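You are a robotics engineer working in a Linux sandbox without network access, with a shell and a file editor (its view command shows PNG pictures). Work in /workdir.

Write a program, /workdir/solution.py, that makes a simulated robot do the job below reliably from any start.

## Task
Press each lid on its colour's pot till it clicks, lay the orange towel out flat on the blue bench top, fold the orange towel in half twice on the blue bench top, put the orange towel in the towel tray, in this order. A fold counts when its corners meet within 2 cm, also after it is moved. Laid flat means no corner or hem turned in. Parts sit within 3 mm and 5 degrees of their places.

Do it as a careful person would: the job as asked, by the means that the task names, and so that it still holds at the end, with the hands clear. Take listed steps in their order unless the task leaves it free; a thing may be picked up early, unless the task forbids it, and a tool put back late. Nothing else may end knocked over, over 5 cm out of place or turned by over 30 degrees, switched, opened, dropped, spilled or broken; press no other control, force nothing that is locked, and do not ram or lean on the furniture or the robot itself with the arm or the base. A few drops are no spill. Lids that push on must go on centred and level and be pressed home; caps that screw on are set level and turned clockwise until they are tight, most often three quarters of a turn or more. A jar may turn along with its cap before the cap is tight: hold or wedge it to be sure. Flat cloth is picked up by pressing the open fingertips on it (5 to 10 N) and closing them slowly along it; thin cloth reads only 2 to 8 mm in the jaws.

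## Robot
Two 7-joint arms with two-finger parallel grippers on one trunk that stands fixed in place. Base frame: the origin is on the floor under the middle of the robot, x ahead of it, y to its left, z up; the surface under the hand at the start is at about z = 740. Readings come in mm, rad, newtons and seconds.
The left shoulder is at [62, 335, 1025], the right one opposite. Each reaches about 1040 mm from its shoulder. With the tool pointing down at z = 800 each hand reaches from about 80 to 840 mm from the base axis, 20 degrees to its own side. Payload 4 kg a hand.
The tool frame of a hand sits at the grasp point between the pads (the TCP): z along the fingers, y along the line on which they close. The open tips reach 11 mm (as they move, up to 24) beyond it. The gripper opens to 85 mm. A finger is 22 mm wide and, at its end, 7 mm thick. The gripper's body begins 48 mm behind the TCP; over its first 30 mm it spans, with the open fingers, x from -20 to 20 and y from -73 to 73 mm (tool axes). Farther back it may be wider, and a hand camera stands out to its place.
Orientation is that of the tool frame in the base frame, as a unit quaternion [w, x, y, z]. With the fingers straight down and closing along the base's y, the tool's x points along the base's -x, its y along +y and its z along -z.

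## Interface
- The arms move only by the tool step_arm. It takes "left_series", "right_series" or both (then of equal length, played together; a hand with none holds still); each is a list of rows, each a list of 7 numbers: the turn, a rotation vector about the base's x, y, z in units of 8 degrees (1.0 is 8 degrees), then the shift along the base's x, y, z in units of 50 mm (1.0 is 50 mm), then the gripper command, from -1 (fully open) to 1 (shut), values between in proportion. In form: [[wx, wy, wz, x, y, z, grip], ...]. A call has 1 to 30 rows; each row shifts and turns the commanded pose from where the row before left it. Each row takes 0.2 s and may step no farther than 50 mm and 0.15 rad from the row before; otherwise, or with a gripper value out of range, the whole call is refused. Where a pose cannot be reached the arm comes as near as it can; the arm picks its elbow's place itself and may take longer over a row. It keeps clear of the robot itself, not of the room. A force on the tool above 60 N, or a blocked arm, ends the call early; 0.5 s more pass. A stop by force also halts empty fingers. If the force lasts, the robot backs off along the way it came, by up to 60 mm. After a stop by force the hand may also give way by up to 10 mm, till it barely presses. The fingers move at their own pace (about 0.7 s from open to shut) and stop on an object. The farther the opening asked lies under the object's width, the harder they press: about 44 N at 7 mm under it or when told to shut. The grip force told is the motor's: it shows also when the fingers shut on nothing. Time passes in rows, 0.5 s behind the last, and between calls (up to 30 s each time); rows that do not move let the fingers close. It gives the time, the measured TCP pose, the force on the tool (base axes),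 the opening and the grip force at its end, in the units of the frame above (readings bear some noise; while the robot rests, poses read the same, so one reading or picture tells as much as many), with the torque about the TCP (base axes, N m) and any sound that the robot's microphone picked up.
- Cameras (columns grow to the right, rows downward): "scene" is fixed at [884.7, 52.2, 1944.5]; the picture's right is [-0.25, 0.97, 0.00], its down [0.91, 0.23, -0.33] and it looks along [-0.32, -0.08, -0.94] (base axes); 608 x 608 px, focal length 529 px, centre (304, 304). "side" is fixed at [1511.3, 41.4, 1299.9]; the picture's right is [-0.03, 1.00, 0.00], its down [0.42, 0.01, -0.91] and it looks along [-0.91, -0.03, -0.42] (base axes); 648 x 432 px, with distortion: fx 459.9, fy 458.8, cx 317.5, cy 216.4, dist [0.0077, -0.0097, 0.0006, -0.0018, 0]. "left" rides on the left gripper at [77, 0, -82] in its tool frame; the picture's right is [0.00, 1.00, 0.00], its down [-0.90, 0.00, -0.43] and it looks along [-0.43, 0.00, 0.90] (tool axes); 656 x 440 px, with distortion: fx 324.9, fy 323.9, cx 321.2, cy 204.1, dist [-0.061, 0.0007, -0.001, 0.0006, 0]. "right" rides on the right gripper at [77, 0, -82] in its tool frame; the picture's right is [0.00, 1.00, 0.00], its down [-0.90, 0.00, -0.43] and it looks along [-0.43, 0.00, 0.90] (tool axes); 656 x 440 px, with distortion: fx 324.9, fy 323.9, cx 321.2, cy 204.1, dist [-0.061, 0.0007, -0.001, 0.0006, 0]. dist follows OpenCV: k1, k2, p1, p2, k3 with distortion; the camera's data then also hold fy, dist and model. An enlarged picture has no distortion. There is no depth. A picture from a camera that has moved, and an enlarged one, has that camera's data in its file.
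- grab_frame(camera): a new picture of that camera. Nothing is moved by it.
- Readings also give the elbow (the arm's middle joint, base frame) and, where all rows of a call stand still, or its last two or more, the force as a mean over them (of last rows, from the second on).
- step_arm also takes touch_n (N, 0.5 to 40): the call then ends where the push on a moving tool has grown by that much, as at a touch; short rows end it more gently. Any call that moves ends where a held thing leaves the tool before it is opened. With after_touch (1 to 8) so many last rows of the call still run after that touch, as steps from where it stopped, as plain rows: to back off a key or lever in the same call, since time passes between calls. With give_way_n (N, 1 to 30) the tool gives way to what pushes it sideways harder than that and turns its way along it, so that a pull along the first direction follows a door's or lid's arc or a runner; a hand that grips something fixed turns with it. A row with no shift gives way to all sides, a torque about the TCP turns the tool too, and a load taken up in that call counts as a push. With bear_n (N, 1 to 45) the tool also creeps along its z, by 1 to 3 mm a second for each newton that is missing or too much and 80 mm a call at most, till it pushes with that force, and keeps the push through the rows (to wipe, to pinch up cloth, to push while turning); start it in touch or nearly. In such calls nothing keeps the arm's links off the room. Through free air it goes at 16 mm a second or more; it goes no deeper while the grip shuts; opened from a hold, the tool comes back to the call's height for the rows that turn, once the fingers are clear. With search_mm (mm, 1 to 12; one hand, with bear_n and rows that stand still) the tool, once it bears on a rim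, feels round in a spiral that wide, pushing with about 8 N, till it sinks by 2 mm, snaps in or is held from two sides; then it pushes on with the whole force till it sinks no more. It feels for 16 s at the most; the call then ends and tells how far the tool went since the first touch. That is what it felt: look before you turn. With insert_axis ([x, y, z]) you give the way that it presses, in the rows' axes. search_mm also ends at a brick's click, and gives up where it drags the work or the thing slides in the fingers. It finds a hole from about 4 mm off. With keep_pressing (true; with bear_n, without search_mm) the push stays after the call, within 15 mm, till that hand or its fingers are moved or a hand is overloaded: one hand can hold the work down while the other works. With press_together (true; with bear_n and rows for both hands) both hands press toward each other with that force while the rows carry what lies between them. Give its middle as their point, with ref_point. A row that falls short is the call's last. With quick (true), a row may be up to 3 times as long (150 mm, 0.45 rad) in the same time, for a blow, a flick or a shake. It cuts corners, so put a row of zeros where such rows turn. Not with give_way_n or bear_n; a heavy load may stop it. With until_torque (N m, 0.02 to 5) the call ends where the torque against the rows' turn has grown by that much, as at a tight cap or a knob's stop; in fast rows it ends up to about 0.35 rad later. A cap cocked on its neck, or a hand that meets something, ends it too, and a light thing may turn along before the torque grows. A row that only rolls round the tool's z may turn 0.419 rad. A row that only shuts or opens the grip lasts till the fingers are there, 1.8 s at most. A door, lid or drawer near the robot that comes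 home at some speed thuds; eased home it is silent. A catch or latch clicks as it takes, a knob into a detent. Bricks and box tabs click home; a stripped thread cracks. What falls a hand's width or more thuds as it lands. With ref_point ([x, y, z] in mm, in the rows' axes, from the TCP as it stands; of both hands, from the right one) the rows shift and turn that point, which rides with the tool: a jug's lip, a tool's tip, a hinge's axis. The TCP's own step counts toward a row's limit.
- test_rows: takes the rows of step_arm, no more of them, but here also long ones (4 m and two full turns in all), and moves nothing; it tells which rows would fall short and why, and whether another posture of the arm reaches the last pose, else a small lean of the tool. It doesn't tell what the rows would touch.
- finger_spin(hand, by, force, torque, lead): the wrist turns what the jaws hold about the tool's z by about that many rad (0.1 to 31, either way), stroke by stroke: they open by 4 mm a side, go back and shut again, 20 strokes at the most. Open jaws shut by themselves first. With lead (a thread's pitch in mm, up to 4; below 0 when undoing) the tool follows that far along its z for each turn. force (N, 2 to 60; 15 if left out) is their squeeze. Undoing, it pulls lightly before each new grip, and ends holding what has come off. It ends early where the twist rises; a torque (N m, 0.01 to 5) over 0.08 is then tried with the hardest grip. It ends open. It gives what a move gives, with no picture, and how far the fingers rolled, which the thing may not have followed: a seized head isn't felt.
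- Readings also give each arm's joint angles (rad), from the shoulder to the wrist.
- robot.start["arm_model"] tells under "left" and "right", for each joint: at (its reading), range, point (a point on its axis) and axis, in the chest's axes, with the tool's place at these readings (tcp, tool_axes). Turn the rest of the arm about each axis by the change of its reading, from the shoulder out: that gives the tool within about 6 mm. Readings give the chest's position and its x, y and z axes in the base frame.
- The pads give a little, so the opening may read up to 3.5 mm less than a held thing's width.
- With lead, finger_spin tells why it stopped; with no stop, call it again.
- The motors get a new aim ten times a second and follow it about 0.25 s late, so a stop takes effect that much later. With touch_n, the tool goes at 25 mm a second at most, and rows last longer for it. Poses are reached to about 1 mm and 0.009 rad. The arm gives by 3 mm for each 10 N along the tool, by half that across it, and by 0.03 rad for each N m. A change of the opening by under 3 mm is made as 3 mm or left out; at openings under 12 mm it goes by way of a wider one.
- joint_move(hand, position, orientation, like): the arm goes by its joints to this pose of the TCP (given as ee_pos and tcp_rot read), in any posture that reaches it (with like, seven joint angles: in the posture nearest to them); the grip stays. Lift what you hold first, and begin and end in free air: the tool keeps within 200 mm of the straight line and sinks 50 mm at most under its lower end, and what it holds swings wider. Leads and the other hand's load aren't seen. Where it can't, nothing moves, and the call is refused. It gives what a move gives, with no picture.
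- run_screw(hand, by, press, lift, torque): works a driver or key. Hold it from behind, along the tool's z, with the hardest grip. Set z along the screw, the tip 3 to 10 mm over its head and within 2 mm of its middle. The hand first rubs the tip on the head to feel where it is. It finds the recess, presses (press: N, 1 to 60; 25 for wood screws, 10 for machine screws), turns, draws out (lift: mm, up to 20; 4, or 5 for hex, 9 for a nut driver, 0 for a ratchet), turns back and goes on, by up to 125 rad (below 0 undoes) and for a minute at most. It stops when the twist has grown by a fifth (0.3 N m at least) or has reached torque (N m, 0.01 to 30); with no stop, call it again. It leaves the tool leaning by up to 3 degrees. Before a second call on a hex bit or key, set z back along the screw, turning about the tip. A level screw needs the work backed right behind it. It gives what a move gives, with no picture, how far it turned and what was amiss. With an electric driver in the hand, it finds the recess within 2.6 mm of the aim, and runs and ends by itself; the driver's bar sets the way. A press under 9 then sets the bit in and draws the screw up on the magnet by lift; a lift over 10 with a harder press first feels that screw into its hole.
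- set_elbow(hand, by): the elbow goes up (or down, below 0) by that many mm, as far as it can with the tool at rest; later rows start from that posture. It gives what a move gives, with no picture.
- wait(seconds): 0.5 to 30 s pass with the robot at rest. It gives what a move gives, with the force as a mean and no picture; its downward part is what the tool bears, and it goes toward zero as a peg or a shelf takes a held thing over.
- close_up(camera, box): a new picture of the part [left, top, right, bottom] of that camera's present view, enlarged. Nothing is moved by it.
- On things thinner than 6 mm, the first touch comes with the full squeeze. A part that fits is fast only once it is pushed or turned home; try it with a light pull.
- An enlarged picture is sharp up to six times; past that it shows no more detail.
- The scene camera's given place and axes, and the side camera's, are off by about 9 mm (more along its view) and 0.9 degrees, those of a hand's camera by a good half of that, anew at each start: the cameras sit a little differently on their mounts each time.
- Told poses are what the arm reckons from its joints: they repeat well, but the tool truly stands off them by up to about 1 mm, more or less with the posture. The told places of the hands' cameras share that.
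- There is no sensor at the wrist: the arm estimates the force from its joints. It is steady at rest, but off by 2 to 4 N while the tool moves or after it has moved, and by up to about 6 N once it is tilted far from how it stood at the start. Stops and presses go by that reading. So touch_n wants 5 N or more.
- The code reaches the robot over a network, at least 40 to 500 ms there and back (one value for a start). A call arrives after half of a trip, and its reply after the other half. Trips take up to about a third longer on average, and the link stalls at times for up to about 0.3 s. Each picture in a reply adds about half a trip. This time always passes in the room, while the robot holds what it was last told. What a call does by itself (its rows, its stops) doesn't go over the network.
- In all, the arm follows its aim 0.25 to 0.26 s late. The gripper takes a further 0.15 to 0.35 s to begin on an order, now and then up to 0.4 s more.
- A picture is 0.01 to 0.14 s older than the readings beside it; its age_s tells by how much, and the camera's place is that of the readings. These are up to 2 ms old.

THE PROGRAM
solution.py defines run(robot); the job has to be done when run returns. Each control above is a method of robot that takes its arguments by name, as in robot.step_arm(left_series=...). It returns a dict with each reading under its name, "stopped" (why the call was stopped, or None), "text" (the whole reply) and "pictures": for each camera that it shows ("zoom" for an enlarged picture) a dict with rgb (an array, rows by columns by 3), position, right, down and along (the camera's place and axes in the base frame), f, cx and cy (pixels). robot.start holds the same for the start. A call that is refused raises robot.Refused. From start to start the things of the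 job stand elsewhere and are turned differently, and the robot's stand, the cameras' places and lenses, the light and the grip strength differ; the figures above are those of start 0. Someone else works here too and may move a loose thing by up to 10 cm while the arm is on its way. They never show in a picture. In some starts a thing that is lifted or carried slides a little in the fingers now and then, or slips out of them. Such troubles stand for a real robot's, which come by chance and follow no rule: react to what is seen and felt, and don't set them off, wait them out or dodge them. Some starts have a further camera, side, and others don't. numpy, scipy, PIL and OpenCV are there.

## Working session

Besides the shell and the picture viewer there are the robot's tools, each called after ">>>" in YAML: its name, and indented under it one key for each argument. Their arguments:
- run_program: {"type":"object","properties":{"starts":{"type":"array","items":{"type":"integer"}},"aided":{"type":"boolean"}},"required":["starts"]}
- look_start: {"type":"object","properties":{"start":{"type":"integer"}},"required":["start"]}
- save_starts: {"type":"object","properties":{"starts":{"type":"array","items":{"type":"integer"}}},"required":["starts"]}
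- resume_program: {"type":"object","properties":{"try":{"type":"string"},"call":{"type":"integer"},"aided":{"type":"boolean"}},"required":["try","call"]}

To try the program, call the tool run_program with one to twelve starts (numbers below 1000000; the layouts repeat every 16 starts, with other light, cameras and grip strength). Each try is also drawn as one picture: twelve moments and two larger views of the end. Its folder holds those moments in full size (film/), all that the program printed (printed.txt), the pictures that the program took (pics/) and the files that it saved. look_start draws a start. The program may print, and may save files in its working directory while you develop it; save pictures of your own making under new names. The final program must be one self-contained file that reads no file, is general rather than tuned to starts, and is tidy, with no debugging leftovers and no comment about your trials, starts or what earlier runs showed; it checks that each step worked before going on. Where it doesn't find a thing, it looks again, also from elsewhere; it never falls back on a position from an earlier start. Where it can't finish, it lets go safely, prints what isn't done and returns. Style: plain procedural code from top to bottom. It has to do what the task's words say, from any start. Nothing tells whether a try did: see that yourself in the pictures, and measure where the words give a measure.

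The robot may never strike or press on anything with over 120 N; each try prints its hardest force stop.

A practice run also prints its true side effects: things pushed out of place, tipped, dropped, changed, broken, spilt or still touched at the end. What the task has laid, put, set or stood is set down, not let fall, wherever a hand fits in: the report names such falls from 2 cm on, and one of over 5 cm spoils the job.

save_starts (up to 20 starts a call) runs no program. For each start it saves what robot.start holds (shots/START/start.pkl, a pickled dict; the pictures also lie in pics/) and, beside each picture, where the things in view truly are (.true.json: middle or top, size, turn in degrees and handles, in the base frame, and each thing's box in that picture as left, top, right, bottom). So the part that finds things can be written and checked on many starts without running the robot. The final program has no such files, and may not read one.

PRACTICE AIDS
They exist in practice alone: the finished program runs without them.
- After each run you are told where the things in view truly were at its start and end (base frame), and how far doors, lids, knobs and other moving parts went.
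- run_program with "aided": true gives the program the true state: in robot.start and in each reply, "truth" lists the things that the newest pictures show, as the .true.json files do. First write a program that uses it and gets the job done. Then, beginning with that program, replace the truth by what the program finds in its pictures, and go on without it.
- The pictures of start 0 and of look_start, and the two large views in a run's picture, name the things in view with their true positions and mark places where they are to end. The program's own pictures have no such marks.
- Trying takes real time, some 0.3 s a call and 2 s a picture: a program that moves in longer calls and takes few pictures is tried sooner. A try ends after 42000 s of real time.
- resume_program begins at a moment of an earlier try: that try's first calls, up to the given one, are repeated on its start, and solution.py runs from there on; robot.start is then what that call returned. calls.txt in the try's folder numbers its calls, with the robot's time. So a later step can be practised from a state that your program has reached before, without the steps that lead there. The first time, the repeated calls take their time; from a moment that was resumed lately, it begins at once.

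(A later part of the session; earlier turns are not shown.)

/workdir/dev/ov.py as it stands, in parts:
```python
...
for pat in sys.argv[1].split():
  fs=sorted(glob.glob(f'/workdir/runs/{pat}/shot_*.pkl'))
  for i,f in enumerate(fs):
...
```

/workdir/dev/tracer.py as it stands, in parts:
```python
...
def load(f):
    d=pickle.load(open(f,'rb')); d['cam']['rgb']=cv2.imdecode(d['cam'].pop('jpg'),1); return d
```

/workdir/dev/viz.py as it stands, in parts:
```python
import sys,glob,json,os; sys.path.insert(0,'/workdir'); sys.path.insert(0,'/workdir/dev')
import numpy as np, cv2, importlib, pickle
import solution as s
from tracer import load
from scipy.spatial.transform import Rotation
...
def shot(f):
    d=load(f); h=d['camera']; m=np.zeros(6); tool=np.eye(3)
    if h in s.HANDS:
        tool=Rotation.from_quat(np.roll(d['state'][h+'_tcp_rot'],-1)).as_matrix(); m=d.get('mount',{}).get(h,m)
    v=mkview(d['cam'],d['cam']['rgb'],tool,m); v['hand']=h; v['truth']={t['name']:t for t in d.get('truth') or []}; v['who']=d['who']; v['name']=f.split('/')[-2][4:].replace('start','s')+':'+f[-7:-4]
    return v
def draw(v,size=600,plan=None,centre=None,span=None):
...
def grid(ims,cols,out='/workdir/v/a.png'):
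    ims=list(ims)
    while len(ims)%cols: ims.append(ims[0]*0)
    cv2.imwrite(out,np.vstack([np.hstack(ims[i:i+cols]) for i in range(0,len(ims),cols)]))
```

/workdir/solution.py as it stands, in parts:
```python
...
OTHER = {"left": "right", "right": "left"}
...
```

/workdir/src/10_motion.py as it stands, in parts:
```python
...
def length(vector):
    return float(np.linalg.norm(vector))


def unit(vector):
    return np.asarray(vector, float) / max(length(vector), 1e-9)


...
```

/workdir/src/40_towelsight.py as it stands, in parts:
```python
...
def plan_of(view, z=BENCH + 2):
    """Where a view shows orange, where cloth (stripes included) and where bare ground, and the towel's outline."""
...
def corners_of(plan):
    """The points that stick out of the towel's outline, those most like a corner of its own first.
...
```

```bash
cd /workdir && cat > dev/grips.py <<'E'
"""grips.py RUNGLOB: each bear call that shuts: time, w/g at end and after the following calls"""
import sys,glob,re
for run in sorted(glob.glob('/workdir/runs/'+sys.argv[1])):
    calls=[]
    for l in open(run+'/trace.txt'):
        m=re.match(r'(\d+) (\w+) (\S*) (.*)',l)
        if m:
            t=re.search(r' t=([\d.]+) real=(\d+)',l); calls.append(dict(n=int(m[1]),who=m[3],opt=m[4],t=float(t[1]) if t else None,real=int(t[2]) if t else None,h={}))
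        m=re.match(r'     ([lr]) \[(.*?)\] F=\[(.*?)\] w=([\d.-]+) g=([\d.-]+)',l)
        if m and calls: calls[-1]['h'][m[1]]=(float(m[4]),float(m[5]),float(m[2].split(',')[2]))
    calls=[c for c in calls if c['t'] is not None]
    for i,c in enumerate(calls):
        if 'bear_' in c['opt'] and i and any(v[0]<12 for v in c['h'].values()) and 'draw' not in c['who']:
            for h,v in c['h'].items():
                nx=[d['h'][h][:2] for d in calls[i+1:i+4] if h in d['h']]
                print(run[14:],c['n'],c['who'].split('<')[-1][:12],h,f"dt {c['t']-calls[i-1]['t']:.1f} real {c['real']-calls[i-1]['real']}",v,'->',nx)
E
python3 dev/grips.py '028*'
```

```text
028_start32 185 take_corner r dt 3.4 real 42 (2.4, 31.5, 765.3) -> [(2.4, 31.6), (2.4, 31.6)]
028_start32 197 take_corner l dt 4.7 real 169 (1.2, 31.9, 766.8) -> [(40.8, 0.2), (40.5, 0.2), (85.2, 0.2)]
028_start32 206 take_corner l dt 9.4 real 370 (1.5, 12.9, 766.9) -> [(40.8, 0.9), (40.5, 0.1), (85.2, 0.0)]
028_start32 215 take_corner l dt 4.8 real 181 (0.0, 25.4, 766.7) -> [(40.8, 0.0), (40.5, 0.0), (85.2, 0.2)]
028_start32 224 take_corner l dt 8.4 real 224 (5.7, 3.9, 768.4) -> [(2.4, 31.8), (2.4, 31.6), (2.4, 31.6)]
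028_start32 242 take_corner l dt 4.0 real 98 (2.4, 31.4, 766.0) -> [(2.4, 31.8), (2.4, 31.6), (2.4, 31.9)]
028_start32 274 fold_across l dt 8.6 real 255 (6.0, 6.8, 766.3) -> [(2.4, 31.5), (2.4, 31.9), (2.4, 31.6)]
028_start32 274 fold_across r dt 8.6 real 255 (6.0, 3.9, 766.2) -> [(2.4, 31.4), (2.4, 32.1), (2.4, 31.7)]
028_start32 294 fold_again l dt 9.4 real 342 (6.9, 3.5, 766.9) -> [(39.9, 0.1), (39.9, 0.0)]
028_start32 294 fold_again r dt 9.4 real 342 (2.1, 31.7, 767.5) -> [(40.5, 0.0), (40.5, 0.0), (85.2, 0.0)]
028_start32 309 fold_again l dt 9.4 real 252 (6.3, 7.4, 767.1) -> [(6.3, 8.1), (6.3, 6.3), (6.3, 7.7)]
028_start32 309 fold_again r dt 9.4 real 252 (6.3, 6.2, 767.1) -> [(3.6, 32.0), (3.6, 31.8), (3.6, 32.1)]
028_start32 332 put_in_tray l dt 3.1 real 64 (8.1, 10.6, 768.8) -> [(6.0, 3.0), (4.5, 31.9), (4.5, 32.1)]
028_start32 332 put_in_tray r dt 3.1 real 64 (6.9, 6.8, 768.1) -> [(3.9, 32.2), (3.9, 32.3), (3.9, 31.8)]
028_start34 214 take_corner r dt 4.0 real 55 (2.6, 29.8, 765.5) -> [(2.6, 29.6), (2.6, 29.9)]
028_start34 226 take_corner l dt 3.6 real 125 (1.9, 29.5, 767.0) -> [(1.9, 30.3), (1.9, 29.1), (1.9, 28.9)]
028_start34 244 take_corner l dt 4.5 real 156 (2.6, 30.5, 766.7) -> [(2.6, 29.2), (2.6, 30.2), (2.6, 29.3)]
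028_start34 276 fold_across l dt 5.0 real 81 (2.6, 30.1, 767.0) -> [(2.6, 29.9), (2.6, 29.6), (2.6, 29.7)]
028_start34 276 fold_across r dt 5.0 real 81 (2.6, 29.6, 766.0) -> [(2.6, 29.7), (2.6, 29.8), (2.6, 29.7)]
028_start34 296 fold_again l dt 8.4 real 263 (5.8, 4.4, 767.7) -> [(2.6, 29.9), (2.6, 29.9), (2.6, 29.5)]
028_start34 296 fold_again r dt 8.4 real 263 (6.7, 5.7, 767.0) -> [(3.5, 29.0), (3.5, 29.9), (3.5, 30.0)]
028_start34 326 take_corner l dt 8.2 real 277 (6.4, 7.0, 767.8) -> [(2.9, 29.7), (2.9, 30.0)]
028_start34 352 take_corner r dt 9.4 real 197 (8.3, 8.3, 769.4) -> [(3.8, 29.9), (3.5, 29.6)]
028_start35 200 take_corner r dt 4.3 real 61 (2.1, 43.8, 766.0) -> [(2.1, 44.2), (2.1, 44.2), (2.1, 44.1)]
028_start35 213 take_corner l dt 8.9 real 398 (4.5, 8.8, 766.5) -> [(2.4, 43.8), (2.4, 43.7), (2.4, 43.2)]
028_start35 237 take_corner l dt 9.6 real 258 (3.6, 12.2, 765.9) -> [(3.6, 12.3), (3.6, 12.4), (3.6, 11.9)]
028_start35 255 take_corner r dt 8.6 real 239 (3.3, 4.6, 765.7) -> [(2.4, 43.5), (2.4, 43.7), (2.4, 44.1)]
028_start37 201 take_corner l dt 3.8 real 74 (4.7, 1.6, 769.1) -> [(1.6, 28.8), (1.6, 28.9)]
028_start37 213 take_corner r dt 6.4 real 252 (3.6, 28.9, 767.1) -> [(3.6, 28.9), (3.6, 28.7), (3.6, 28.6)]
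028_start37 254 take_corner r dt 4.3 real 120 (3.1, 29.0, 767.3) -> [(2.3, 29.3), (2.3, 28.6)]
028_start37 266 take_corner l dt 8.2 real 244 (6.8, 8.2, 768.2) -> [(2.1, 29.2), (2.1, 28.8), (2.1, 29.6)]
028_start37 291 take_corner l dt 8.9 real 161 (5.2, 5.8, 766.7) -> [(3.9, 3.1), (3.1, 28.5), (3.1, 29.1)]
028_start37 315 take_corner r dt 9.6 real 233 (5.7, 5.3, 766.1) -> [(2.3, 28.8), (2.3, 28.8), (2.3, 29.0)]
028_start40 181 take_corner l dt 9.7 real 145 (4.5, 5.0, 767.0) -> [(2.0, 40.6), (2.0, 40.1)]
028_start40 193 take_corner r dt 8.1 real 310 (2.0, 41.0, 765.9) -> [(2.0, 40.8), (2.0, 40.8), (2.0, 40.5)]
028_start40 211 take_corner r dt 14.9 real 401 (2.5, 41.1, 765.6) -> [(2.5, 40.4), (2.5, 40.8), (2.5, 40.8)]
028_start40 232 take_corner l dt 5.3 real 112 (2.5, 40.9, 766.0) -> [(2.0, 41.3), (2.0, 40.7), (2.0, 40.4)]
028_start40 246 take_corner r dt 9.6 real 191 (5.3, 5.0, 765.6) -> [(2.0, 40.7), (2.0, 41.2), (2.0, 40.8)]
028_start40 264 take_corner r dt 5.5 real 147 (2.5, 40.8, 765.6) -> [(2.5, 40.1), (2.5, 40.7), (2.5, 40.8)]
028_start40 296 fold_across l dt 15.3 real 209 (4.5, 6.5, 766.4) -> [(2.5, 40.8), (2.5, 40.8), (2.5, 40.6)]
028_start40 296 fold_across r dt 15.3 real 209 (4.5, 4.7, 766.0) -> [(2.5, 41.0), (2.5, 40.8), (2.5, 41.0)]
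028_start40 316 fold_again l dt 9.3 real 166 (3.9, 5.5, 766.8) -> [(2.5, 40.8), (2.5, 41.2), (2.5, 41.0)]
028_start40 316 fold_again r dt 9.3 real 166 (6.4, 11.5, 767.2) -> [(3.6, 41.1), (3.6, 41.0), (3.6, 40.5)]
028_start42 209 take_corner r dt 9.1 real 154 (4.3, 7.4, 765.5) -> [(2.0, 42.6), (2.0, 42.7)]
028_start42 221 take_corner l dt 8.5 real 342 (2.9, 6.0, 767.2) -> [(2.0, 42.7), (2.0, 42.9), (2.0, 42.9)]
028_start42 239 take_corner l dt 5.7 real 169 (2.3, 42.4, 766.0) -> [(2.3, 42.9), (2.3, 42.7), (2.3, 43.3)]
028_start42 271 fold_across l dt 7.1 real 187 (1.7, 42.5, 765.9) -> [(40.3, 0.1), (40.3, 0.0)]
028_start42 271 fold_across r dt 7.1 real 187 (2.0, 42.9, 766.9) -> [(40.3, 0.1), (40.3, 0.1), (84.7, 0.1)]
028_start42 307 take_corner r dt 5.3 real 76 (2.3, 42.2, 765.3) -> [(2.3, 43.4), (2.3, 42.5)]
028_start42 319 take_corner l dt 5.3 real 189 (2.0, 42.8, 765.6) -> [(2.0, 42.5), (2.0, 42.9), (2.0, 42.1)]
028_start42 337 take_corner l dt 14.5 real 288 (2.9, 6.3, 765.5) -> [(2.9, 6.2), (2.9, 5.6), (2.9, 5.6)]
028_start45 179 take_corner l dt 9.4 real 159 (7.1, 12.2, 767.7) -> [(6.5, 9.2), (6.1, 8.5)]
028_start45 191 take_corner r dt 9.5 real 436 (6.1, 7.9, 767.7) -> [(2.7, 29.6), (2.7, 29.8), (2.7, 29.8)]
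028_start45 215 take_corner l dt 9.7 real 309 (3.1, 3.4, 770.5) -> [(2.7, 3.4), (2.0, 29.7), (2.0, 29.7)]
028_start45 239 take_corner r dt 8.7 real 330 (4.1, 4.2, 765.8) -> [(0.0, 23.7), (49.6, 0.0), (49.6, 0.1)]
028_start45 261 take_corner l dt 8.1 real 195 (5.1, 6.4, 768.3) -> [(3.1, 29.5), (2.7, 29.9)]
028_start45 273 take_corner r dt 9.6 real 154 (5.4, 4.3, 766.0) -> [(2.0, 30.3), (2.0, 29.5), (2.0, 29.4)]
028_start45 297 take_corner r dt 9.6 real 228 (4.4, 4.0, 767.3) -> [(2.4, 30.3), (2.4, 30.1), (2.4, 29.9)]
028_start45 322 take_corner l dt 4.9 real 55 (2.7, 29.6, 766.5) -> [(2.7, 29.9), (2.7, 29.8), (2.7, 30.3)]
028_start46 194 take_corner r dt 8.6 real 124 (5.0, 4.8, 766.3) -> [(2.5, 25.0), (2.5, 24.8)]
028_start46 206 take_corner l dt 3.4 real 136 (7.6, 21.2, 766.8) -> [(3.6, 25.1), (4.0, 24.5), (4.0, 24.5)]
028_start46 243 take_corner l dt 4.0 real 126 (4.3, 24.7, 769.0) -> [(4.3, 24.7), (4.0, 24.9)]
028_start46 255 take_corner r dt 9.5 real 273 (5.8, 3.3, 767.2) -> [(2.2, 24.7), (2.2, 24.8), (2.2, 24.7)]
028_start46 279 take_corner r dt 9.6 real 412 (6.1, 5.2, 766.7) -> [(2.9, 25.2), (2.9, 24.2), (2.9, 25.0)]
028_start46 303 take_corner l dt 8.2 real 158 (7.6, 9.1, 768.1) -> [(2.9, 24.4), (2.9, 25.0), (2.9, 24.9)]
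028_start46 331 take_corner r dt 3.2 real 53 (2.9, 7.2, 767.2) -> [(2.5, 6.3), (2.5, 6.0)]
028_start46 343 take_corner l dt 3.2 real 73 (4.3, 15.1, 767.5) -> [(4.0, 24.8), (4.0, 25.1), (4.0, 25.1)]
028_start46 368 take_corner l dt 3.4 real 82 (9.4, 24.6, 768.9) -> [(4.7, 15.3), (5.0, 16.2), (5.0, 15.4)]
028_start46 392 take_corner r dt 8.2 real 148 (5.0, 3.7, 767.0) -> [(2.5, 24.9), (2.5, 24.6), (2.5, 25.5)]
028_start47 186 take_corner r dt 9.4 real 145 (4.1, 4.2, 765.2) -> [(2.3, 28.0), (2.3, 27.7)]
028_start47 198 take_corner l dt 9.9 real 356 (6.7, 8.8, 767.1) -> [(2.3, 27.6), (2.3, 28.0), (2.3, 28.0)]
028_start47 216 take_corner l dt 8.9 real 184 (3.5, 4.0, 765.7) -> [(2.3, 27.4), (2.3, 27.9), (2.3, 27.6)]
028_start47 248 fold_across l dt 8.5 real 192 (2.3, 27.5, 766.0) -> [(2.3, 28.0), (2.3, 28.0), (2.3, 27.6)]
028_start47 248 fold_across r dt 8.5 real 192 (2.9, 4.1, 765.8) -> [(2.9, 3.4), (2.9, 4.0), (2.9, 4.0)]
028_start47 268 fold_again l dt 8.5 real 243 (4.9, 3.8, 766.5) -> [(2.3, 27.9), (2.3, 28.2), (2.3, 28.3)]
028_start47 268 fold_again r dt 8.5 real 243 (7.5, 9.7, 766.8) -> [(6.1, 5.4), (6.1, 5.1), (6.1, 5.2)]
028_start47 295 take_corner l dt 9.6 real 201 (3.5, 4.1, 765.4) -> [(2.3, 27.8), (2.3, 27.6)]
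028_start47 307 take_corner r dt 4.1 real 83 (2.0, 27.4, 766.9) -> [(2.0, 28.3), (2.0, 27.6), (2.0, 27.5)]
028_start47 325 take_corner r dt 8.5 real 143 (5.2, 4.6, 765.7) -> [(3.2, 27.9), (3.2, 28.0), (3.2, 27.9)]
```

```bash
cd /workdir && cat > dev/prof.py <<'E'
import sys,glob,re,collections
S=collections.defaultdict(lambda:[0,0,0])
for run in sorted(glob.glob('/workdir/runs/'+sys.argv[1])):
    t0=r0=0; on=False
    for l in open(run+'/trace.txt'):
        if l.startswith('## strip'): on=True; print(run[14:],'strip at',t0,r0,end=' ')
        m=re.match(r'(\d+) (\w+) (\S*) .* t=([\d.]+) real=(\d+)',l)
        if m:
            t,r=float(m[4]),int(m[5]); k='<'.join(m[3].split('<')[:3]) if on else 'LIDS'
            S[k][0]+=1; S[k][1]+=t-t0; S[k][2]+=r-r0; t0,r0=t,r
    print(run[14:],t0,r0)
for k,v in sorted(S.items(),key=lambda kv:-kv[1][2])[:32]: print(f'{k:60s} n={v[0]:4d} sim={v[1]:6.0f} real={v[2]:6d} rate={v[2]/v[1]:.1f} each={v[1]/v[0]:.1f}')
E
python3 dev/prof.py '028*'; ls -l --time-style=full-iso runs/028_*/trace.txt runs/028_*/calls.txt | awk '{print $7,$9}' | sort | cut -c1-8,19-
```

```text
028_start32 strip at 240.4 971 028_start32 633.8 8098
028_start33 280.7 1010
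028_start34 strip at 241.2 949 028_start34 665.7 8154
028_start35 strip at 297.7 1233 028_start35 629.3 7237
028_start36 298.1 1142
028_start37 strip at 292.3 1095 028_start37 697.5 9910
028_start38 240.4 887
028_start40 strip at 255.8 1043 028_start40 685.9 8482
028_start42 strip at 267.9 990 028_start42 669.6 7472
028_start45 strip at 238.4 934 028_start45 719.7 10724
028_start46 strip at 239.1 930 028_start46 787.0 11431
028_start47 strip at 292.4 1146 028_start47 718.0 8587
LIDS                                                         n=1703 sim=  3184 real= 12330 rate=3.9 each=1.9
work_fingers<pinch<take_corner                               n=  60 sim=   432 real= 11474 rate=26.6 each=7.2
carry<lay_as_triangle<take_hem_by_triangle                   n= 105 sim=   313 real=  8749 rate=28.0 each=3.0
carry<take_lowest_corner<take_hem_by_triangle                n=  68 sim=   319 real=  6538 rate=20.5 each=4.7
tauten<lay_as_triangle<take_hem_by_triangle                  n=  27 sim=   155 real=  4187 rate=27.1 each=5.7
touch_down<pinch<take_corner                                 n= 114 sim=   176 real=  3966 rate=22.5 each=1.5
travel<touch_down                                            n= 108 sim=   336 real=  3695 rate=11.0 each=3.1
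travel<look<take_lowest_corner                               n=  33 sim=   162 real=  3588 rate=22.2 each=4.9
travel<look<take_corner                                      n=  62 sim=   214 real=  3530 rate=16.5 each=3.4
carry<lay_from_hem<spread_towel                              n=  27 sim=   104 real=  2335 rate=22.6 each=3.8
travel<look<take_other_end_of_hem                            n=  30 sim=    87 real=  1914 rate=22.0 each=2.9
travel<park<take_lowest_corner                               n=  18 sim=    83 real=  1810 rate=21.9 each=4.6
carry<hoist<lay_from_hem                                     n=  18 sim=    65 real=  1448 rate=22.4 each=3.6
work_fingers<pinch<fold_again                                n=   6 sim=    48 real=  1359 rate=28.1 each=8.1
work_fingers<pinch<fold_across                               n=   6 sim=    54 real=  1103 rate=20.5 each=8.9
set_opening<let_go<lay_as_triangle                           n=  26 sim=    43 real=  1079 rate=25.2 each=1.7
snap<look<take_corner                                        n=  59 sim=    60 real=  1055 rate=17.7 each=1.0
carry<hoist<lay_folded                                       n=  16 sim=    39 real=   997 rate=25.5 each=2.4
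put_down<spread_towel<see_to_towel                           n=   9 sim=    55 real=   996 rate=18.2 each=6.1
travel<look<look_down                                        n=  63 sim=   212 real=   912 rate=4.3 each=3.4
snap<look<take_lowest_corner                                 n=  33 sim=    35 real=   828 rate=23.5 each=1.1
withdraw<let_go<lay_as_triangle                              n=  26 sim=    34 real=   804 rate=23.4 each=1.3
travel<park<put_down                                         n=  20 sim=    87 real=   752 rate=8.6 each=4.4
carry<lay_folded<fold_again                                  n=   8 sim=    24 real=   715 rate=29.3 each=3.1
carry<lay_folded<fold_across                                 n=   8 sim=    29 real=   677 rate=23.4 each=3.6
travel<park<look_down                                        n=  36 sim=   153 real=   658 rate=4.3 each=4.2
set_opening<let_go<put_down                                  n=  29 sim=    47 real=   540 rate=11.4 each=1.6
snap<look<take_other_end_of_hem                              n=  26 sim=    24 real=   535 rate=21.8 each=0.9
tauten<lay_from_hem<spread_towel                             n=   9 sim=    24 real=   525 rate=21.9 each=2.7
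draw_in<spread_towel<see_to_towel                            n=   6 sim=    21 real=   440 rate=21.2 each=3.5
withdraw<let_go<put_down                                     n=  29 sim=    42 real=   437 rate=10.4 each=1.5
set_opening<let_go<lay_from_hem                              n=   9 sim=    15 real=   282 rate=18.6 each=1.7
00:00:00 runs/028_start32/calls.txt
00:00:00 runs/028_start33/calls.txt
00:00:00 runs/028_start34/calls.txt
00:00:00 runs/028_start35/calls.txt
00:00:00 runs/028_start36/calls.txt
00:00:00 runs/028_start37/calls.txt
00:00:00 runs/028_start38/calls.txt
00:00:00 runs/028_start40/calls.txt
00:00:00 runs/028_start42/calls.txt
00:00:00 runs/028_start45/calls.txt
00:00:00 runs/028_start46/calls.txt
00:00:00 runs/028_start47/calls.txt
20:32:09 runs/028_start38/trace.txt
20:35:37 runs/028_start33/trace.txt
20:37:47 runs/028_start36/trace.txt
22:18:00 runs/028_start35/trace.txt
22:23:18 runs/028_start42/trace.txt
22:32:20 runs/028_start32/trace.txt
22:33:17 runs/028_start34/trace.txt
22:38:46 runs/028_start40/trace.txt
22:40:30 runs/028_start47/trace.txt
23:03:54 runs/028_start37/trace.txt
23:17:29 runs/028_start45/trace.txt
23:29:17 runs/028_start46/trace.txt
```

```bash
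cd /workdir && python3 dev/story.py '028_start37' | cut -c1-150; python3 dev/story.py '028_start4[56]' | cut -c1-150
```

```text
== 028_start37
185 t287 tray [524 335] 20 [299 239]
188 t292 strip 272.0 [-318 170]
   194 overview hems 88 211 sides 179 144 diag 134 263 top 790.0 open 0.28  [1, 11, 1, 1]
194 t298 ACTION []
   201 work_fingers<pinch<take_corner stopped in row 9 (left hand): the held thing left the tool; the commanded pose is now the measured one
   201 t314 pinch l c0@38 flaw 1.0 w 4.7 lean 1 tw -171
   213 t346 pinch r c2@37 flaw 1.9 w 3.6 lean 0 tw -90
213 t346 keeper left 0.97 normal
   taut True 341 
   224 peaks [('0.9', '0.5', '349'), ('1.0', '0.88', '227'), ('1.1', '0.0', '252')]
237 t416 LOST ['take_hem_by_triangle', 'take_lowest_corner']
   243 overview hems 49 92 sides 94 98 diag 114 52 top 795.0 open 0.24  [29, 1, 1, 7]
243 t428 ACTION []
   245 travel<look<take_corner right hand out of reach, approached as far as the arm can: row 11 (row 11: joint 1 at its end (1 is at the shoulder); s
   254 t465 pinch r c0@39 flaw 0.4 w 3.1 lean 0 tw 173
   266 t501 pinch l c2@5 flaw 0.7 w 6.8 lean 1 tw 50
266 t501 keeper right 0.44 normal
   taut True 331 
   275 travel<look<take_other_end_of_hem left hand out of reach, approached as far as the arm can: row 15 (row 15: the arm would meet the other arm; s
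276 t527 USED joint_move it found no way there; nothing moved
   278 peaks [('0.8', '0.94', '155'), ('0.9', '-0.1', '323'), ('1.2', '0.7', '380')]
   291 t574 pinch l c2@23 flaw 0.7 w 5.2 lean 0 tw 170
291 t574 keeper left 0.67 normal
   taut False 385 
   302 peaks [('0.8', '-0.09', '335'), ('0.9', '1.0', '87'), ('1.2', '-0.52', '319')]
   315 t643 pinch r c0@23 flaw 0.5 w 5.7 lean 0 tw -171
315 t643 keeper right 0.54 mirror
   taut False 390 
   326 peaks [('0.7', '1.0', '191'), ('0.8', '-0.13', '338'), ('1.5', '-0.99', '26')]
   330 travel<touch_down left hand out of reach, approached as far as the arm can: row 2 (row 2: the arm would meet the other arm; short by 15.0 mm an
   331 travel<touch_down left hand out of reach, approached as far as the arm can: row 1 (row 1: the arm would meet the other arm; short by 26.0 mm an
331 t676 USED joint_move it found no way there; nothing moved
331 t676 LOST ['pinch', 'touch_down']
   333 withdraw<let_go<put_down left hand out of reach, approached as far as the arm can: row 1 (row 1: the arm would meet the other arm; short by 17.
== 028_start45
161 t233 tray [570 153] 4 [301 241]
164 t238 strip 370.0 [-421 23]
   172 overview hems 92 205 sides 159 99 diag 100 246 top 799.0 open 0.27  [1, 27, 1, 1]
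172 t261 ACTION []
   179 t284 pinch l c1@4 flaw 1.2 w 7.1 lean 16 tw -3
   191 t320 pinch r c2@59 flaw 1.2 w 6.1 lean 0 tw -176
191 t320 keeper right 1.12 mirror
   taut True 356 
   202 peaks [('0.4', '0.96', '106'), ('1.4', '-0.2', '354'), ('1.5', '-0.81', '59')]
   215 t388 pinch l c0@28 flaw 0.9 w 3.1 lean 24 tw -7
215 t388 keeper left 0.93 normal
   taut True 349 
   226 peaks [('0.5', '0.47', '418'), ('0.7', '0.97', '152'), ('1.5', '0.07', '379')]
   239 t452 pinch r c2@43 flaw 1.3 w 4.1 lean 0 tw 17
239 t452 keeper right 0.94 normal
   240 carry<lay_as_triangle<take_hem_by_triang stopped in row 3 (right hand): the held thing left the tool; the commanded pose is now the measured on
240 t454 LOST ['lay_as_triangle', 'carry']
   253 overview hems 28 51 sides 140 162 diag 159 142 top 789.0 open 0.19  [29, 1, 11, 7]
253 t481 ACTION []
   261 t505 pinch l c3@27 flaw 1.8 w 5.1 lean 27 tw -27
   273 t542 pinch r c1@46 flaw 1.1 w 5.4 lean 1 tw -43
273 t542 keeper left 0.96 normal
   taut True 344 
   284 peaks [('0.5', '0.13', '339'), ('0.6', '0.93', '128'), ('1.2', '0.62', '355')]
   297 t607 pinch r c1@28 flaw 1.4 w 4.4 lean 0 tw 3
297 t607 keeper right 1.26 normal
   taut True 350 
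   306 travel<look<take_other_end_of_hem left hand out of reach, approached as far as the arm can: row 22 (row 22: the arm would meet the other arm; s
307 t634 USED joint_move it found no way there; nothing moved
   309 peaks [('0.4', '1.0', '164'), ('0.6', '-0.01', '317'), ('1.5', '-1.0', '55')]
   322 t671 pinch l c3@20 flaw 0.4 w 2.7 lean 10 tw -173
322 t671 keeper left 0.43 mirror
   taut False 389 
   334 peaks [('0.7', '0.99', '150'), ('1.1', '0.11', '362'), ('1.2', '1.0', '360')]
334 t699 LOST ['spread_towel', 'take_hem_by_triangle']
== 028_start46
175 t234 tray [576 277] -13 [301 240]
178 t239 strip 272.0 [-370 126]
   186 overview hems 122 195 sides 207 81 diag 93 275 top 797.0 open 0.29  [1, 1, 1, 1]
186 t259 ACTION []
   194 t281 pinch r c1@19 flaw 0.5 w 5.0 lean 0 tw -7
   206 t308 pinch l c3@58 flaw 0.6 w 7.6 lean 0 tw 137
206 t308 keeper right 0.48 normal
   taut False 387 
   215 travel<look<take_other_end_of_hem left hand out of reach, approached as far as the arm can: row 9 (row 9: the arm would meet the other arm; sho
216 t330 USED joint_move it found no way there; nothing moved
   218 peaks [('0.4', '0.99', '240'), ('0.7', '-0.09', '329'), ('0.9', '0.9', '408')]
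   222 travel<touch_down left hand out of reach, approached as far as the arm can: row 3 (row 3: the arm would meet the other arm; short by 16.0 mm an
   223 travel<touch_down left hand out of reach, approached as far as the arm can: row 1 (row 1: the arm would meet the other arm; short by 30.0 mm an
223 t336 USED joint_move it found no way there; nothing moved
223 t336 LOST ['pinch', 'touch_down']
   225 withdraw<let_go<put_down left hand out of reach, approached as far as the arm can: row 2 (row 2: the arm would meet the other arm; short by 8.0
   236 overview hems 126 154 sides 192 284 diag 159 291 top 793.0 open 0.32  [1, 1, 19, 1]
236 t371 ACTION []
   243 t383 pinch l c1@88 flaw 0.7 w 4.3 lean 0 tw -178
   255 t414 pinch r c3@43 flaw 0.7 w 5.8 lean 0 tw -140
255 t414 keeper left 0.74 normal
   taut True 340 
   266 peaks [('0.6', '0.26', '342'), ('1.2', '-0.45', '61'), ('1.5', '0.38', '357')]
   279 t475 pinch r c3@17 flaw 2.2 w 6.1 lean 0 tw -90
279 t475 keeper right 2.24 normal
   taut True 347 
   290 peaks [('1.1', '-0.01', '322'), ('1.1', '0.59', '39'), ('1.6', '0.81', '362')]
   303 t533 pinch l c0@68 flaw 1.3 w 7.6 lean 1 tw -172
303 t533 keeper left 0.91 mirror
   taut True 363 
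   314 peaks [('1.3', '0.3', '367'), ('1.4', '0.97', '70'), ('1.9', '0.76', '39')]
314 t557 LOST ['spread_towel', 'take_hem_by_triangle']
   324 overview hems 109 66 sides 162 148 diag 220 114 top 794.0 open 0.21  [14, 27, 2, 19]
324 t582 ACTION []
   331 t593 pinch r c2@41 flaw 1.1 w 2.9 lean 0 tw -16
   343 t624 pinch l c0@50 flaw 1.2 w 4.3 lean 0 tw 162
343 t624 keeper right 1.04 normal
   taut False 385 
   352 travel<look<take_other_end_of_hem left hand out of reach, approached as far as the arm can: row 9 (row 9: the arm would meet the other arm; sho
353 t647 USED joint_move it found no way there; nothing moved
   355 peaks [('1.5', '-0.69', '83'), ('1.5', '0.96', '214'), ('1.9', '0.87', '85')]
   368 t680 pinch l c0@13 flaw 2.3 w 9.4 lean 0 tw 90
368 t680 keeper left 2.26 mirror
   taut True 373 
   379 peaks [('0.9', '0.42', '383'), ('1.5', '-0.06', '313'), ('1.9', '-0.74', '30')]
   392 t743 pinch r c2@28 flaw 1.1 w 5.0 lean 0 tw -157
392 t743 keeper right 1.14 mirror
   taut False 386 
   403 peaks [('1.4', '0.21', '390'), ('1.5', '1.0', '154'), ('1.5', '0.95', '46')]
403 t767 LOST ['spread_towel', 'take_hem_by_triangle']
```

```bash
cd /workdir && cat > dev/who.py <<'E'
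"""who.py 'RUNGLOB' WHO cols size [span]: plans of the shots taken by a function"""
import sys; sys.path.insert(0,'/workdir/dev')
from viz import *
ims=[]; size=int(sys.argv[4]); span=float(sys.argv[5]) if len(sys.argv)>5 else None
for pat in sys.argv[1].split():
  for f in sorted(glob.glob(f'/workdir/runs/{pat}/shot_*.pkl')):
    d=pickle.load(open(f,'rb'))
    if not any(w in d['who'][:3] for w in sys.argv[2].split(',')): continue
    v=shot(f)
    if v['hand'] in s.HANDS: ims.append(draw(v,size,span=span))
    else:
        im=(v['rgb'][...,::-1]*255).astype(np.uint8)[:,108:540]; im=cv2.resize(im,(size,size),interpolation=cv2.INTER_AREA); cv2.putText(im,v['name'],(4,16),0,.5,(0,255,255),2); ims.append(im)
grid(ims,int(sys.argv[3])); print(len(ims))
E
python3 dev/who.py '028_*' take_other_end_of_hem 7 285
```

```text
Traceback (most recent call last):
  File "/workdir/dev/who.py", line 10, in <module>
    if v['hand'] in s.HANDS: ims.append(draw(v,size,span=span))
                                        ~~~~^^^^^^^^^^^^^^^^^^
  File "/workdir/dev/viz.py", line 20, in draw
    for c in s.corners_of(plan):
             ~~~~~~~~~~~~^^^^^^
  File "/workdir/solution.py", line 732, in corners_of
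    (1 - share(plan, "bare", around)) / 0.4, 1.5 * (tip[0] < state["near"] + 6)]
                                                             ~~~~~^^^^^^^^
KeyError: 'near'
```

View /workdir/v/a.png

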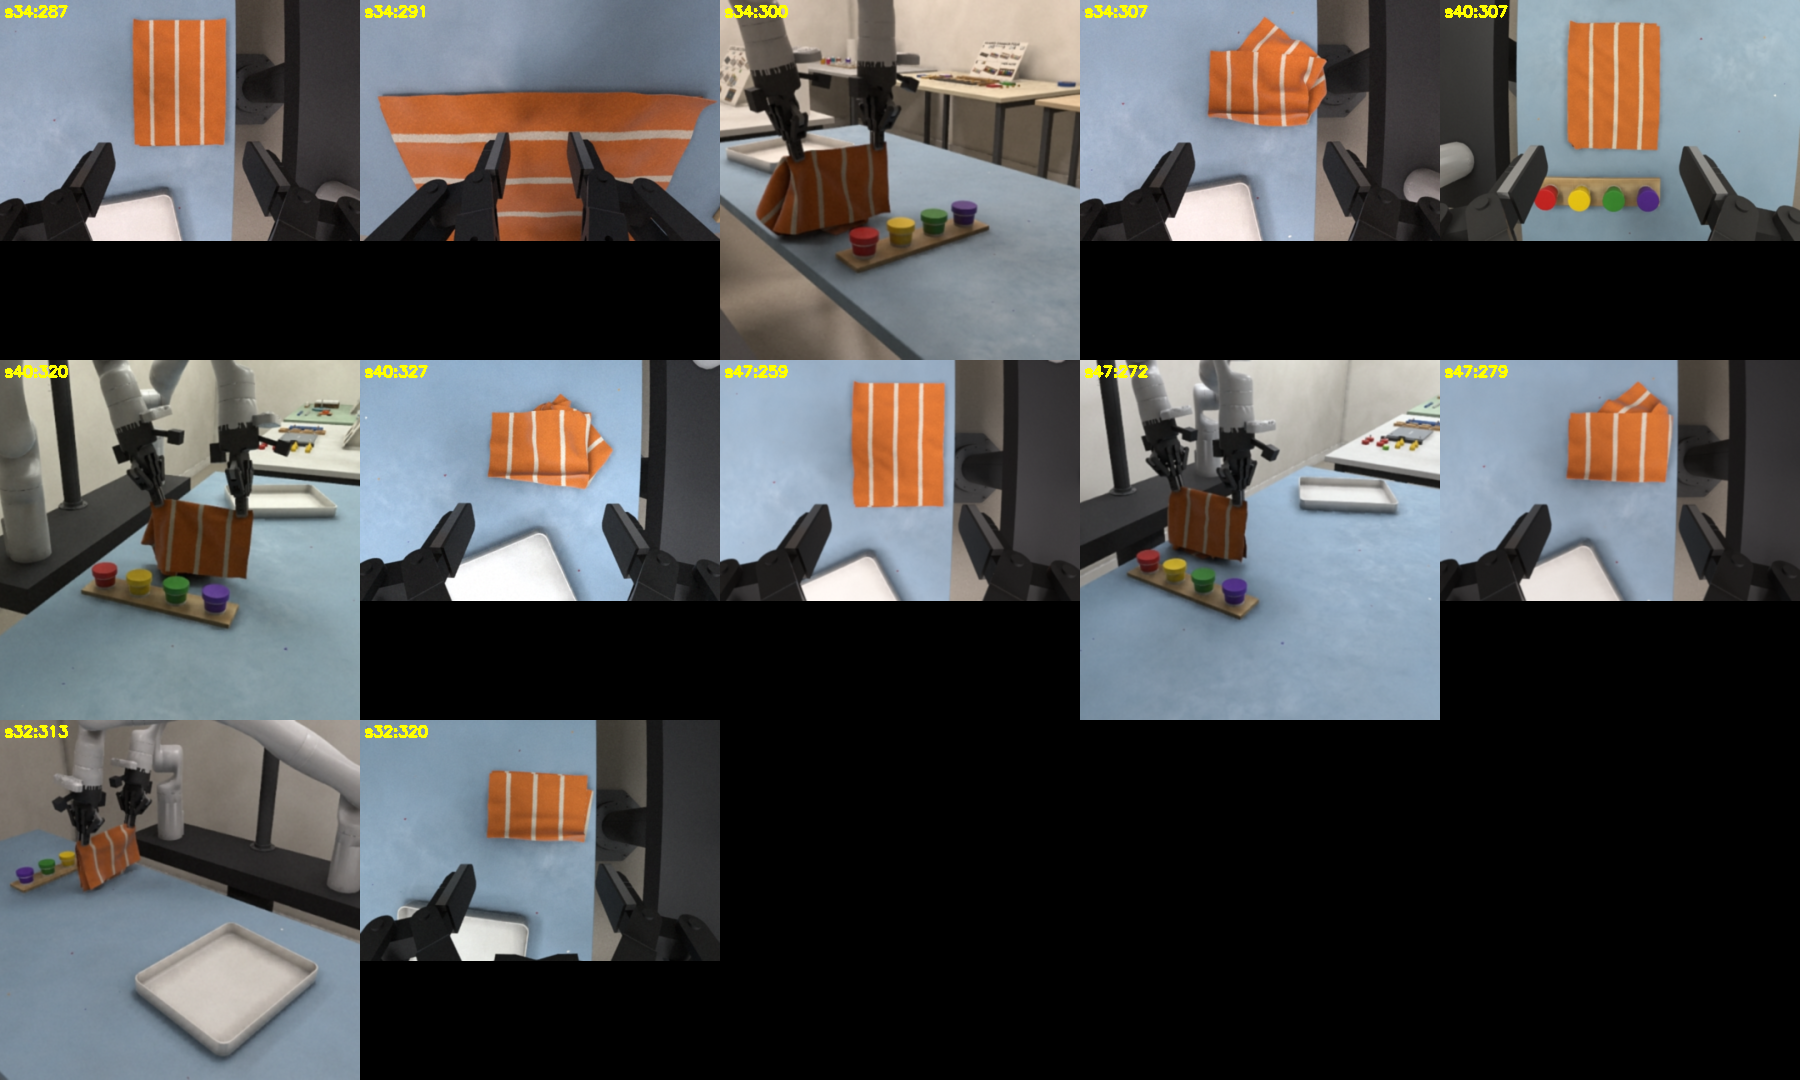

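```bash
cd /workdir && sed -i 's/^from tracer import load$/from tracer import load\ns.state.setdefault("near",200)/' dev/viz.py && python3 dev/who.py '028_*' take_other_end_of_hem 7 285
```

```text
26
```

View /workdir/v/a.png

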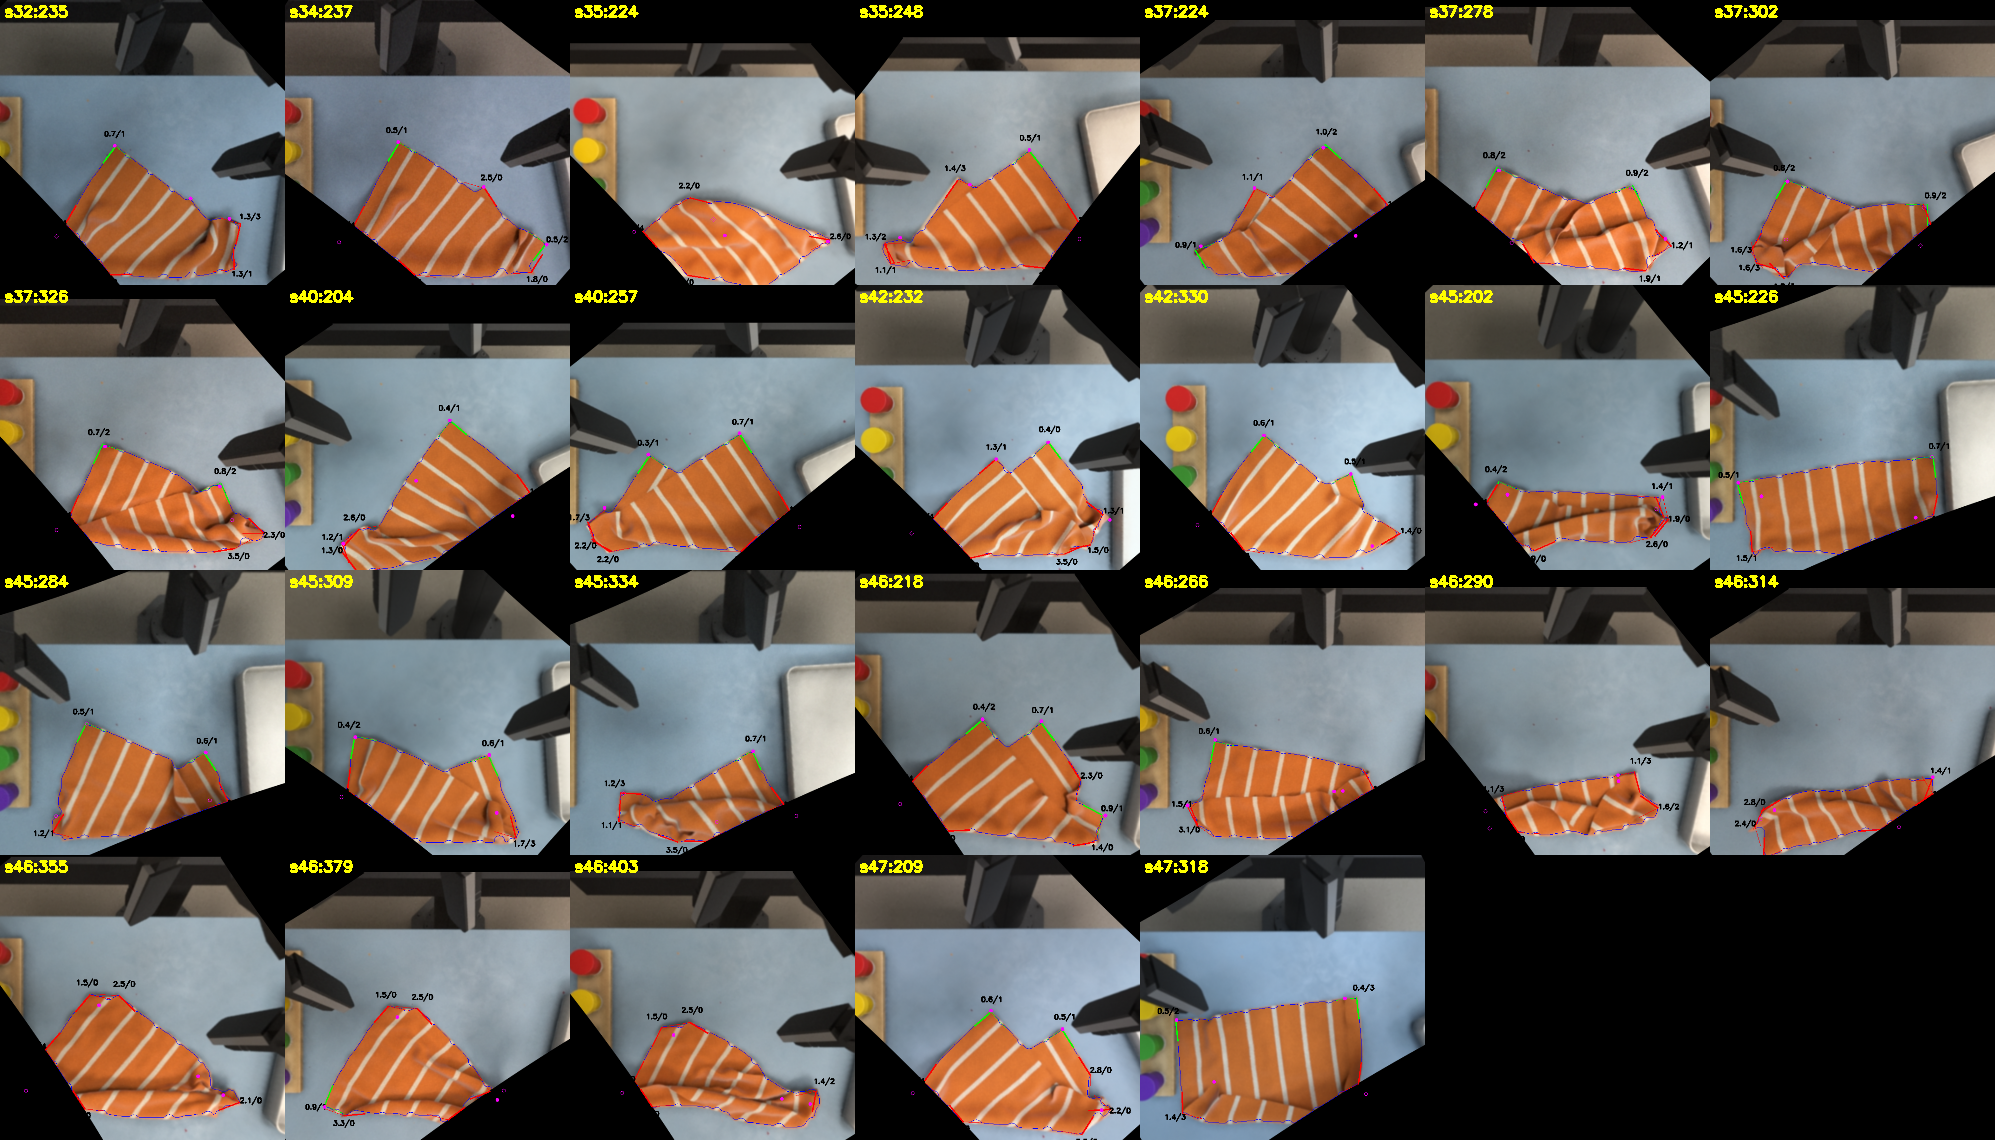

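```bash
cd /workdir && cat > dev/tri2.py <<'E'
import sys; sys.path.insert(0,'/workdir/dev')
from viz import *
for f in sorted(glob.glob(f'/workdir/runs/{sys.argv[1]}/shot_*.pkl')):
    d=pickle.load(open(f,'rb'))
    if 'take_other_end_of_hem' not in d['who'][:3]: continue
    v=shot(f); k=s.OTHER[v['hand']]; t=v['truth'].get('orange towel')
    R=Rotation.from_quat(np.roll(d['state'][k+'_tcp_rot'],-1)).as_matrix(); held=np.array(d['state'][k+'_ee_pos'])+R[:,2]*24
    o=np.array(t['own_corners']); dist=np.linalg.norm(o-held,axis=1); a=np.argmin(dist); b=a^1
    cs=[(round(c['flaw'],1),'c%d@%d'%(np.argmin(np.linalg.norm(o[:,:2]-c['tip'],axis=1)),min(np.linalg.norm(o[:,:2]-c['tip'],axis=1))),round(c['hem']@s.unit(held[:2]-c['tip']),2),round(s.length(held[:2]-c['tip']))) for c in s.corners_of(s.plan_of(v)) if c['flaw']<1.6]
    print(v['name'],k[0],'w',d['state'][k+'_gripper_width'],f'holds c{a}@{dist[a]:.0f} partner c{b}@{dist[b]:.0f}',' '.join('%.1f/%s/%.2f/%d'%c for c in cs))
E
python3 dev/tri2.py '028_*'; python3 dev/who.py '028_*' lay_as_triangle 7 280
```

```text
s32:235 r w 2.4 holds c3@29 partner c2@241 0.7/c2@2/0.99/232 1.3/c1@26/0.32/377 1.3/c1@110/0.19/366 1.5/c3@33/-0.82/39
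s34:237 r w 2.6 holds c3@26 partner c2@253 0.5/c1@2/0.62/418 0.5/c2@1/1.00/244 1.2/c3@47/-0.97/46
s35:224 r w 2.1 holds c3@25 partner c2@200 1.2/c3@19/0.40/23
s35:248 l w 3.6 holds c1@13 partner c0@226 0.5/c0@1/0.98/216 1.1/c3@59/-0.12/399 1.2/c1@36/-0.79/39 1.3/c3@36/0.46/410 1.4/c2@27/-0.15/282 1.4/c1@97/-0.67/90
s37:224 l w 1.6 holds c0@67 partner c1@232 0.9/c2@15/0.50/351 1.0/c1@8/0.88/228 1.1/c3@2/0.00/254 1.2/c0@94/-0.26/105
s37:278 r w 2.3 holds c0@58 partner c1@161 0.8/c1@6/0.94/155 0.9/c3@7/-0.10/324 1.2/c2@19/0.70/381 1.5/c1@94/-0.72/70
s37:302 l w 2.9 holds c2@24 partner c3@100 0.8/c1@3/-0.09/339 0.9/c3@9/1.00/88 1.2/c0@83/-0.53/322 1.5/c3@38/-0.95/47 1.6/c0@79/0.53/385 1.6/c0@81/0.92/376
s37:326 r w 2.3 holds c0@26 partner c1@199 0.7/c1@7/1.00/192 0.8/c3@6/-0.12/339 1.5/c0@41/-0.99/27
s40:204 l w 2.0 holds c0@74 partner c1@266 0.4/c1@1/0.92/257 1.2/c2@72/-0.36/323 1.2/c2@4/0.26/347 1.2/c0@61/-0.40/92 1.3/c2@17/0.50/349
s40:257 l w 2.0 holds c2@26 partner c3@235 0.3/c1@3/-0.11/333 0.7/c3@3/1.00/224 1.2/c2@41/-0.88/39
s42:232 r w 2.0 holds c3@29 partner c2@233 0.4/c0@1/-0.01/333 1.2/c3@55/-1.00/36 1.3/c2@2/1.00/221 1.3/c1@18/0.71/391 1.5/c1@67/0.96/363 1.5/c3@137/-0.76/119
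s42:330 r w 2.3 holds c3@24 partner c2@250 0.5/c0@1/0.02/335 0.6/c2@1/0.99/241 1.4/c1@65/0.84/417 1.5/c3@38/-0.98/39
s45:202 r w 2.7 holds c3@92 partner c2@109 0.4/c2@32/0.96/106 1.4/c0@14/-0.20/355 1.5/c3@22/-0.82/58
s45:226 l w 2.0 holds c0@75 partner c1@160 0.5/c2@2/0.47/418 0.7/c1@1/0.97/151 1.5/c3@121/0.07/379
s45:284 l w 3.1 holds c3@28 partner c2@146 0.5/c0@1/0.13/339 0.6/c2@3/0.93/128 1.2/c1@34/0.62/356 1.2/c3@38/-0.32/32
s45:309 r w 2.4 holds c1@56 partner c0@174 0.4/c0@2/1.00/165 0.6/c2@1/-0.01/318 1.5/c1@18/-1.00/56
s45:334 l w 2.7 holds c3@25 partner c2@162 0.7/c2@2/0.99/150 1.1/c1@60/0.12/363 1.2/c1@6/1.00/361 1.5/c3@37/-0.99/17
s46:218 r w 2.5 holds c1@20 partner c0@248 0.4/c0@0/0.99/241 0.7/c2@3/-0.10/331 0.9/c3@6/0.90/409 1.4/c3@59/0.93/400 1.5/c1@52/-0.89/53
s46:266 l w 4.0 holds c1@84 partner c0@91 0.6/c3@4/0.26/343 1.2/c1@65/-0.47/61 1.5/c2@10/0.38/359
s46:290 r w 2.9 holds c3@17 partner c2@43 1.1/c0@36/-0.01/323 1.1/c3@47/0.58/40
s46:314 l w 2.9 holds c0@84 partner c1@97 1.3/c2@86/0.30/369 1.4/c1@4/0.97/70
s46:355 r w 2.5 holds c2@54 partner c3@215 1.5/c2@94/-0.70/83 1.5/c3@28/0.96/214
s46:379 l w 4.7 holds c0@13 partner c1@68 0.9/c2@3/0.42/384 1.5/c3@29/-0.06/313
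s46:403 r w 2.5 holds c2@31 partner c3@167 1.4/c0@31/0.21/393 1.5/c3@30/1.00/155 1.5/c2@71/0.94/48 1.5/c2@37/-0.89/29
s47:209 r w 2.3 holds c3@25 partner c2@245 0.5/c0@0/-0.09/332 0.6/c2@3/0.98/234 1.5/c3@33/-0.88/34
s47:318 l w 2.3 holds c3@23 partner c2@225 0.4/c2@25/0.99/217 0.5/c1@2/0.51/424 1.4/c0@94/0.05/374
26
```

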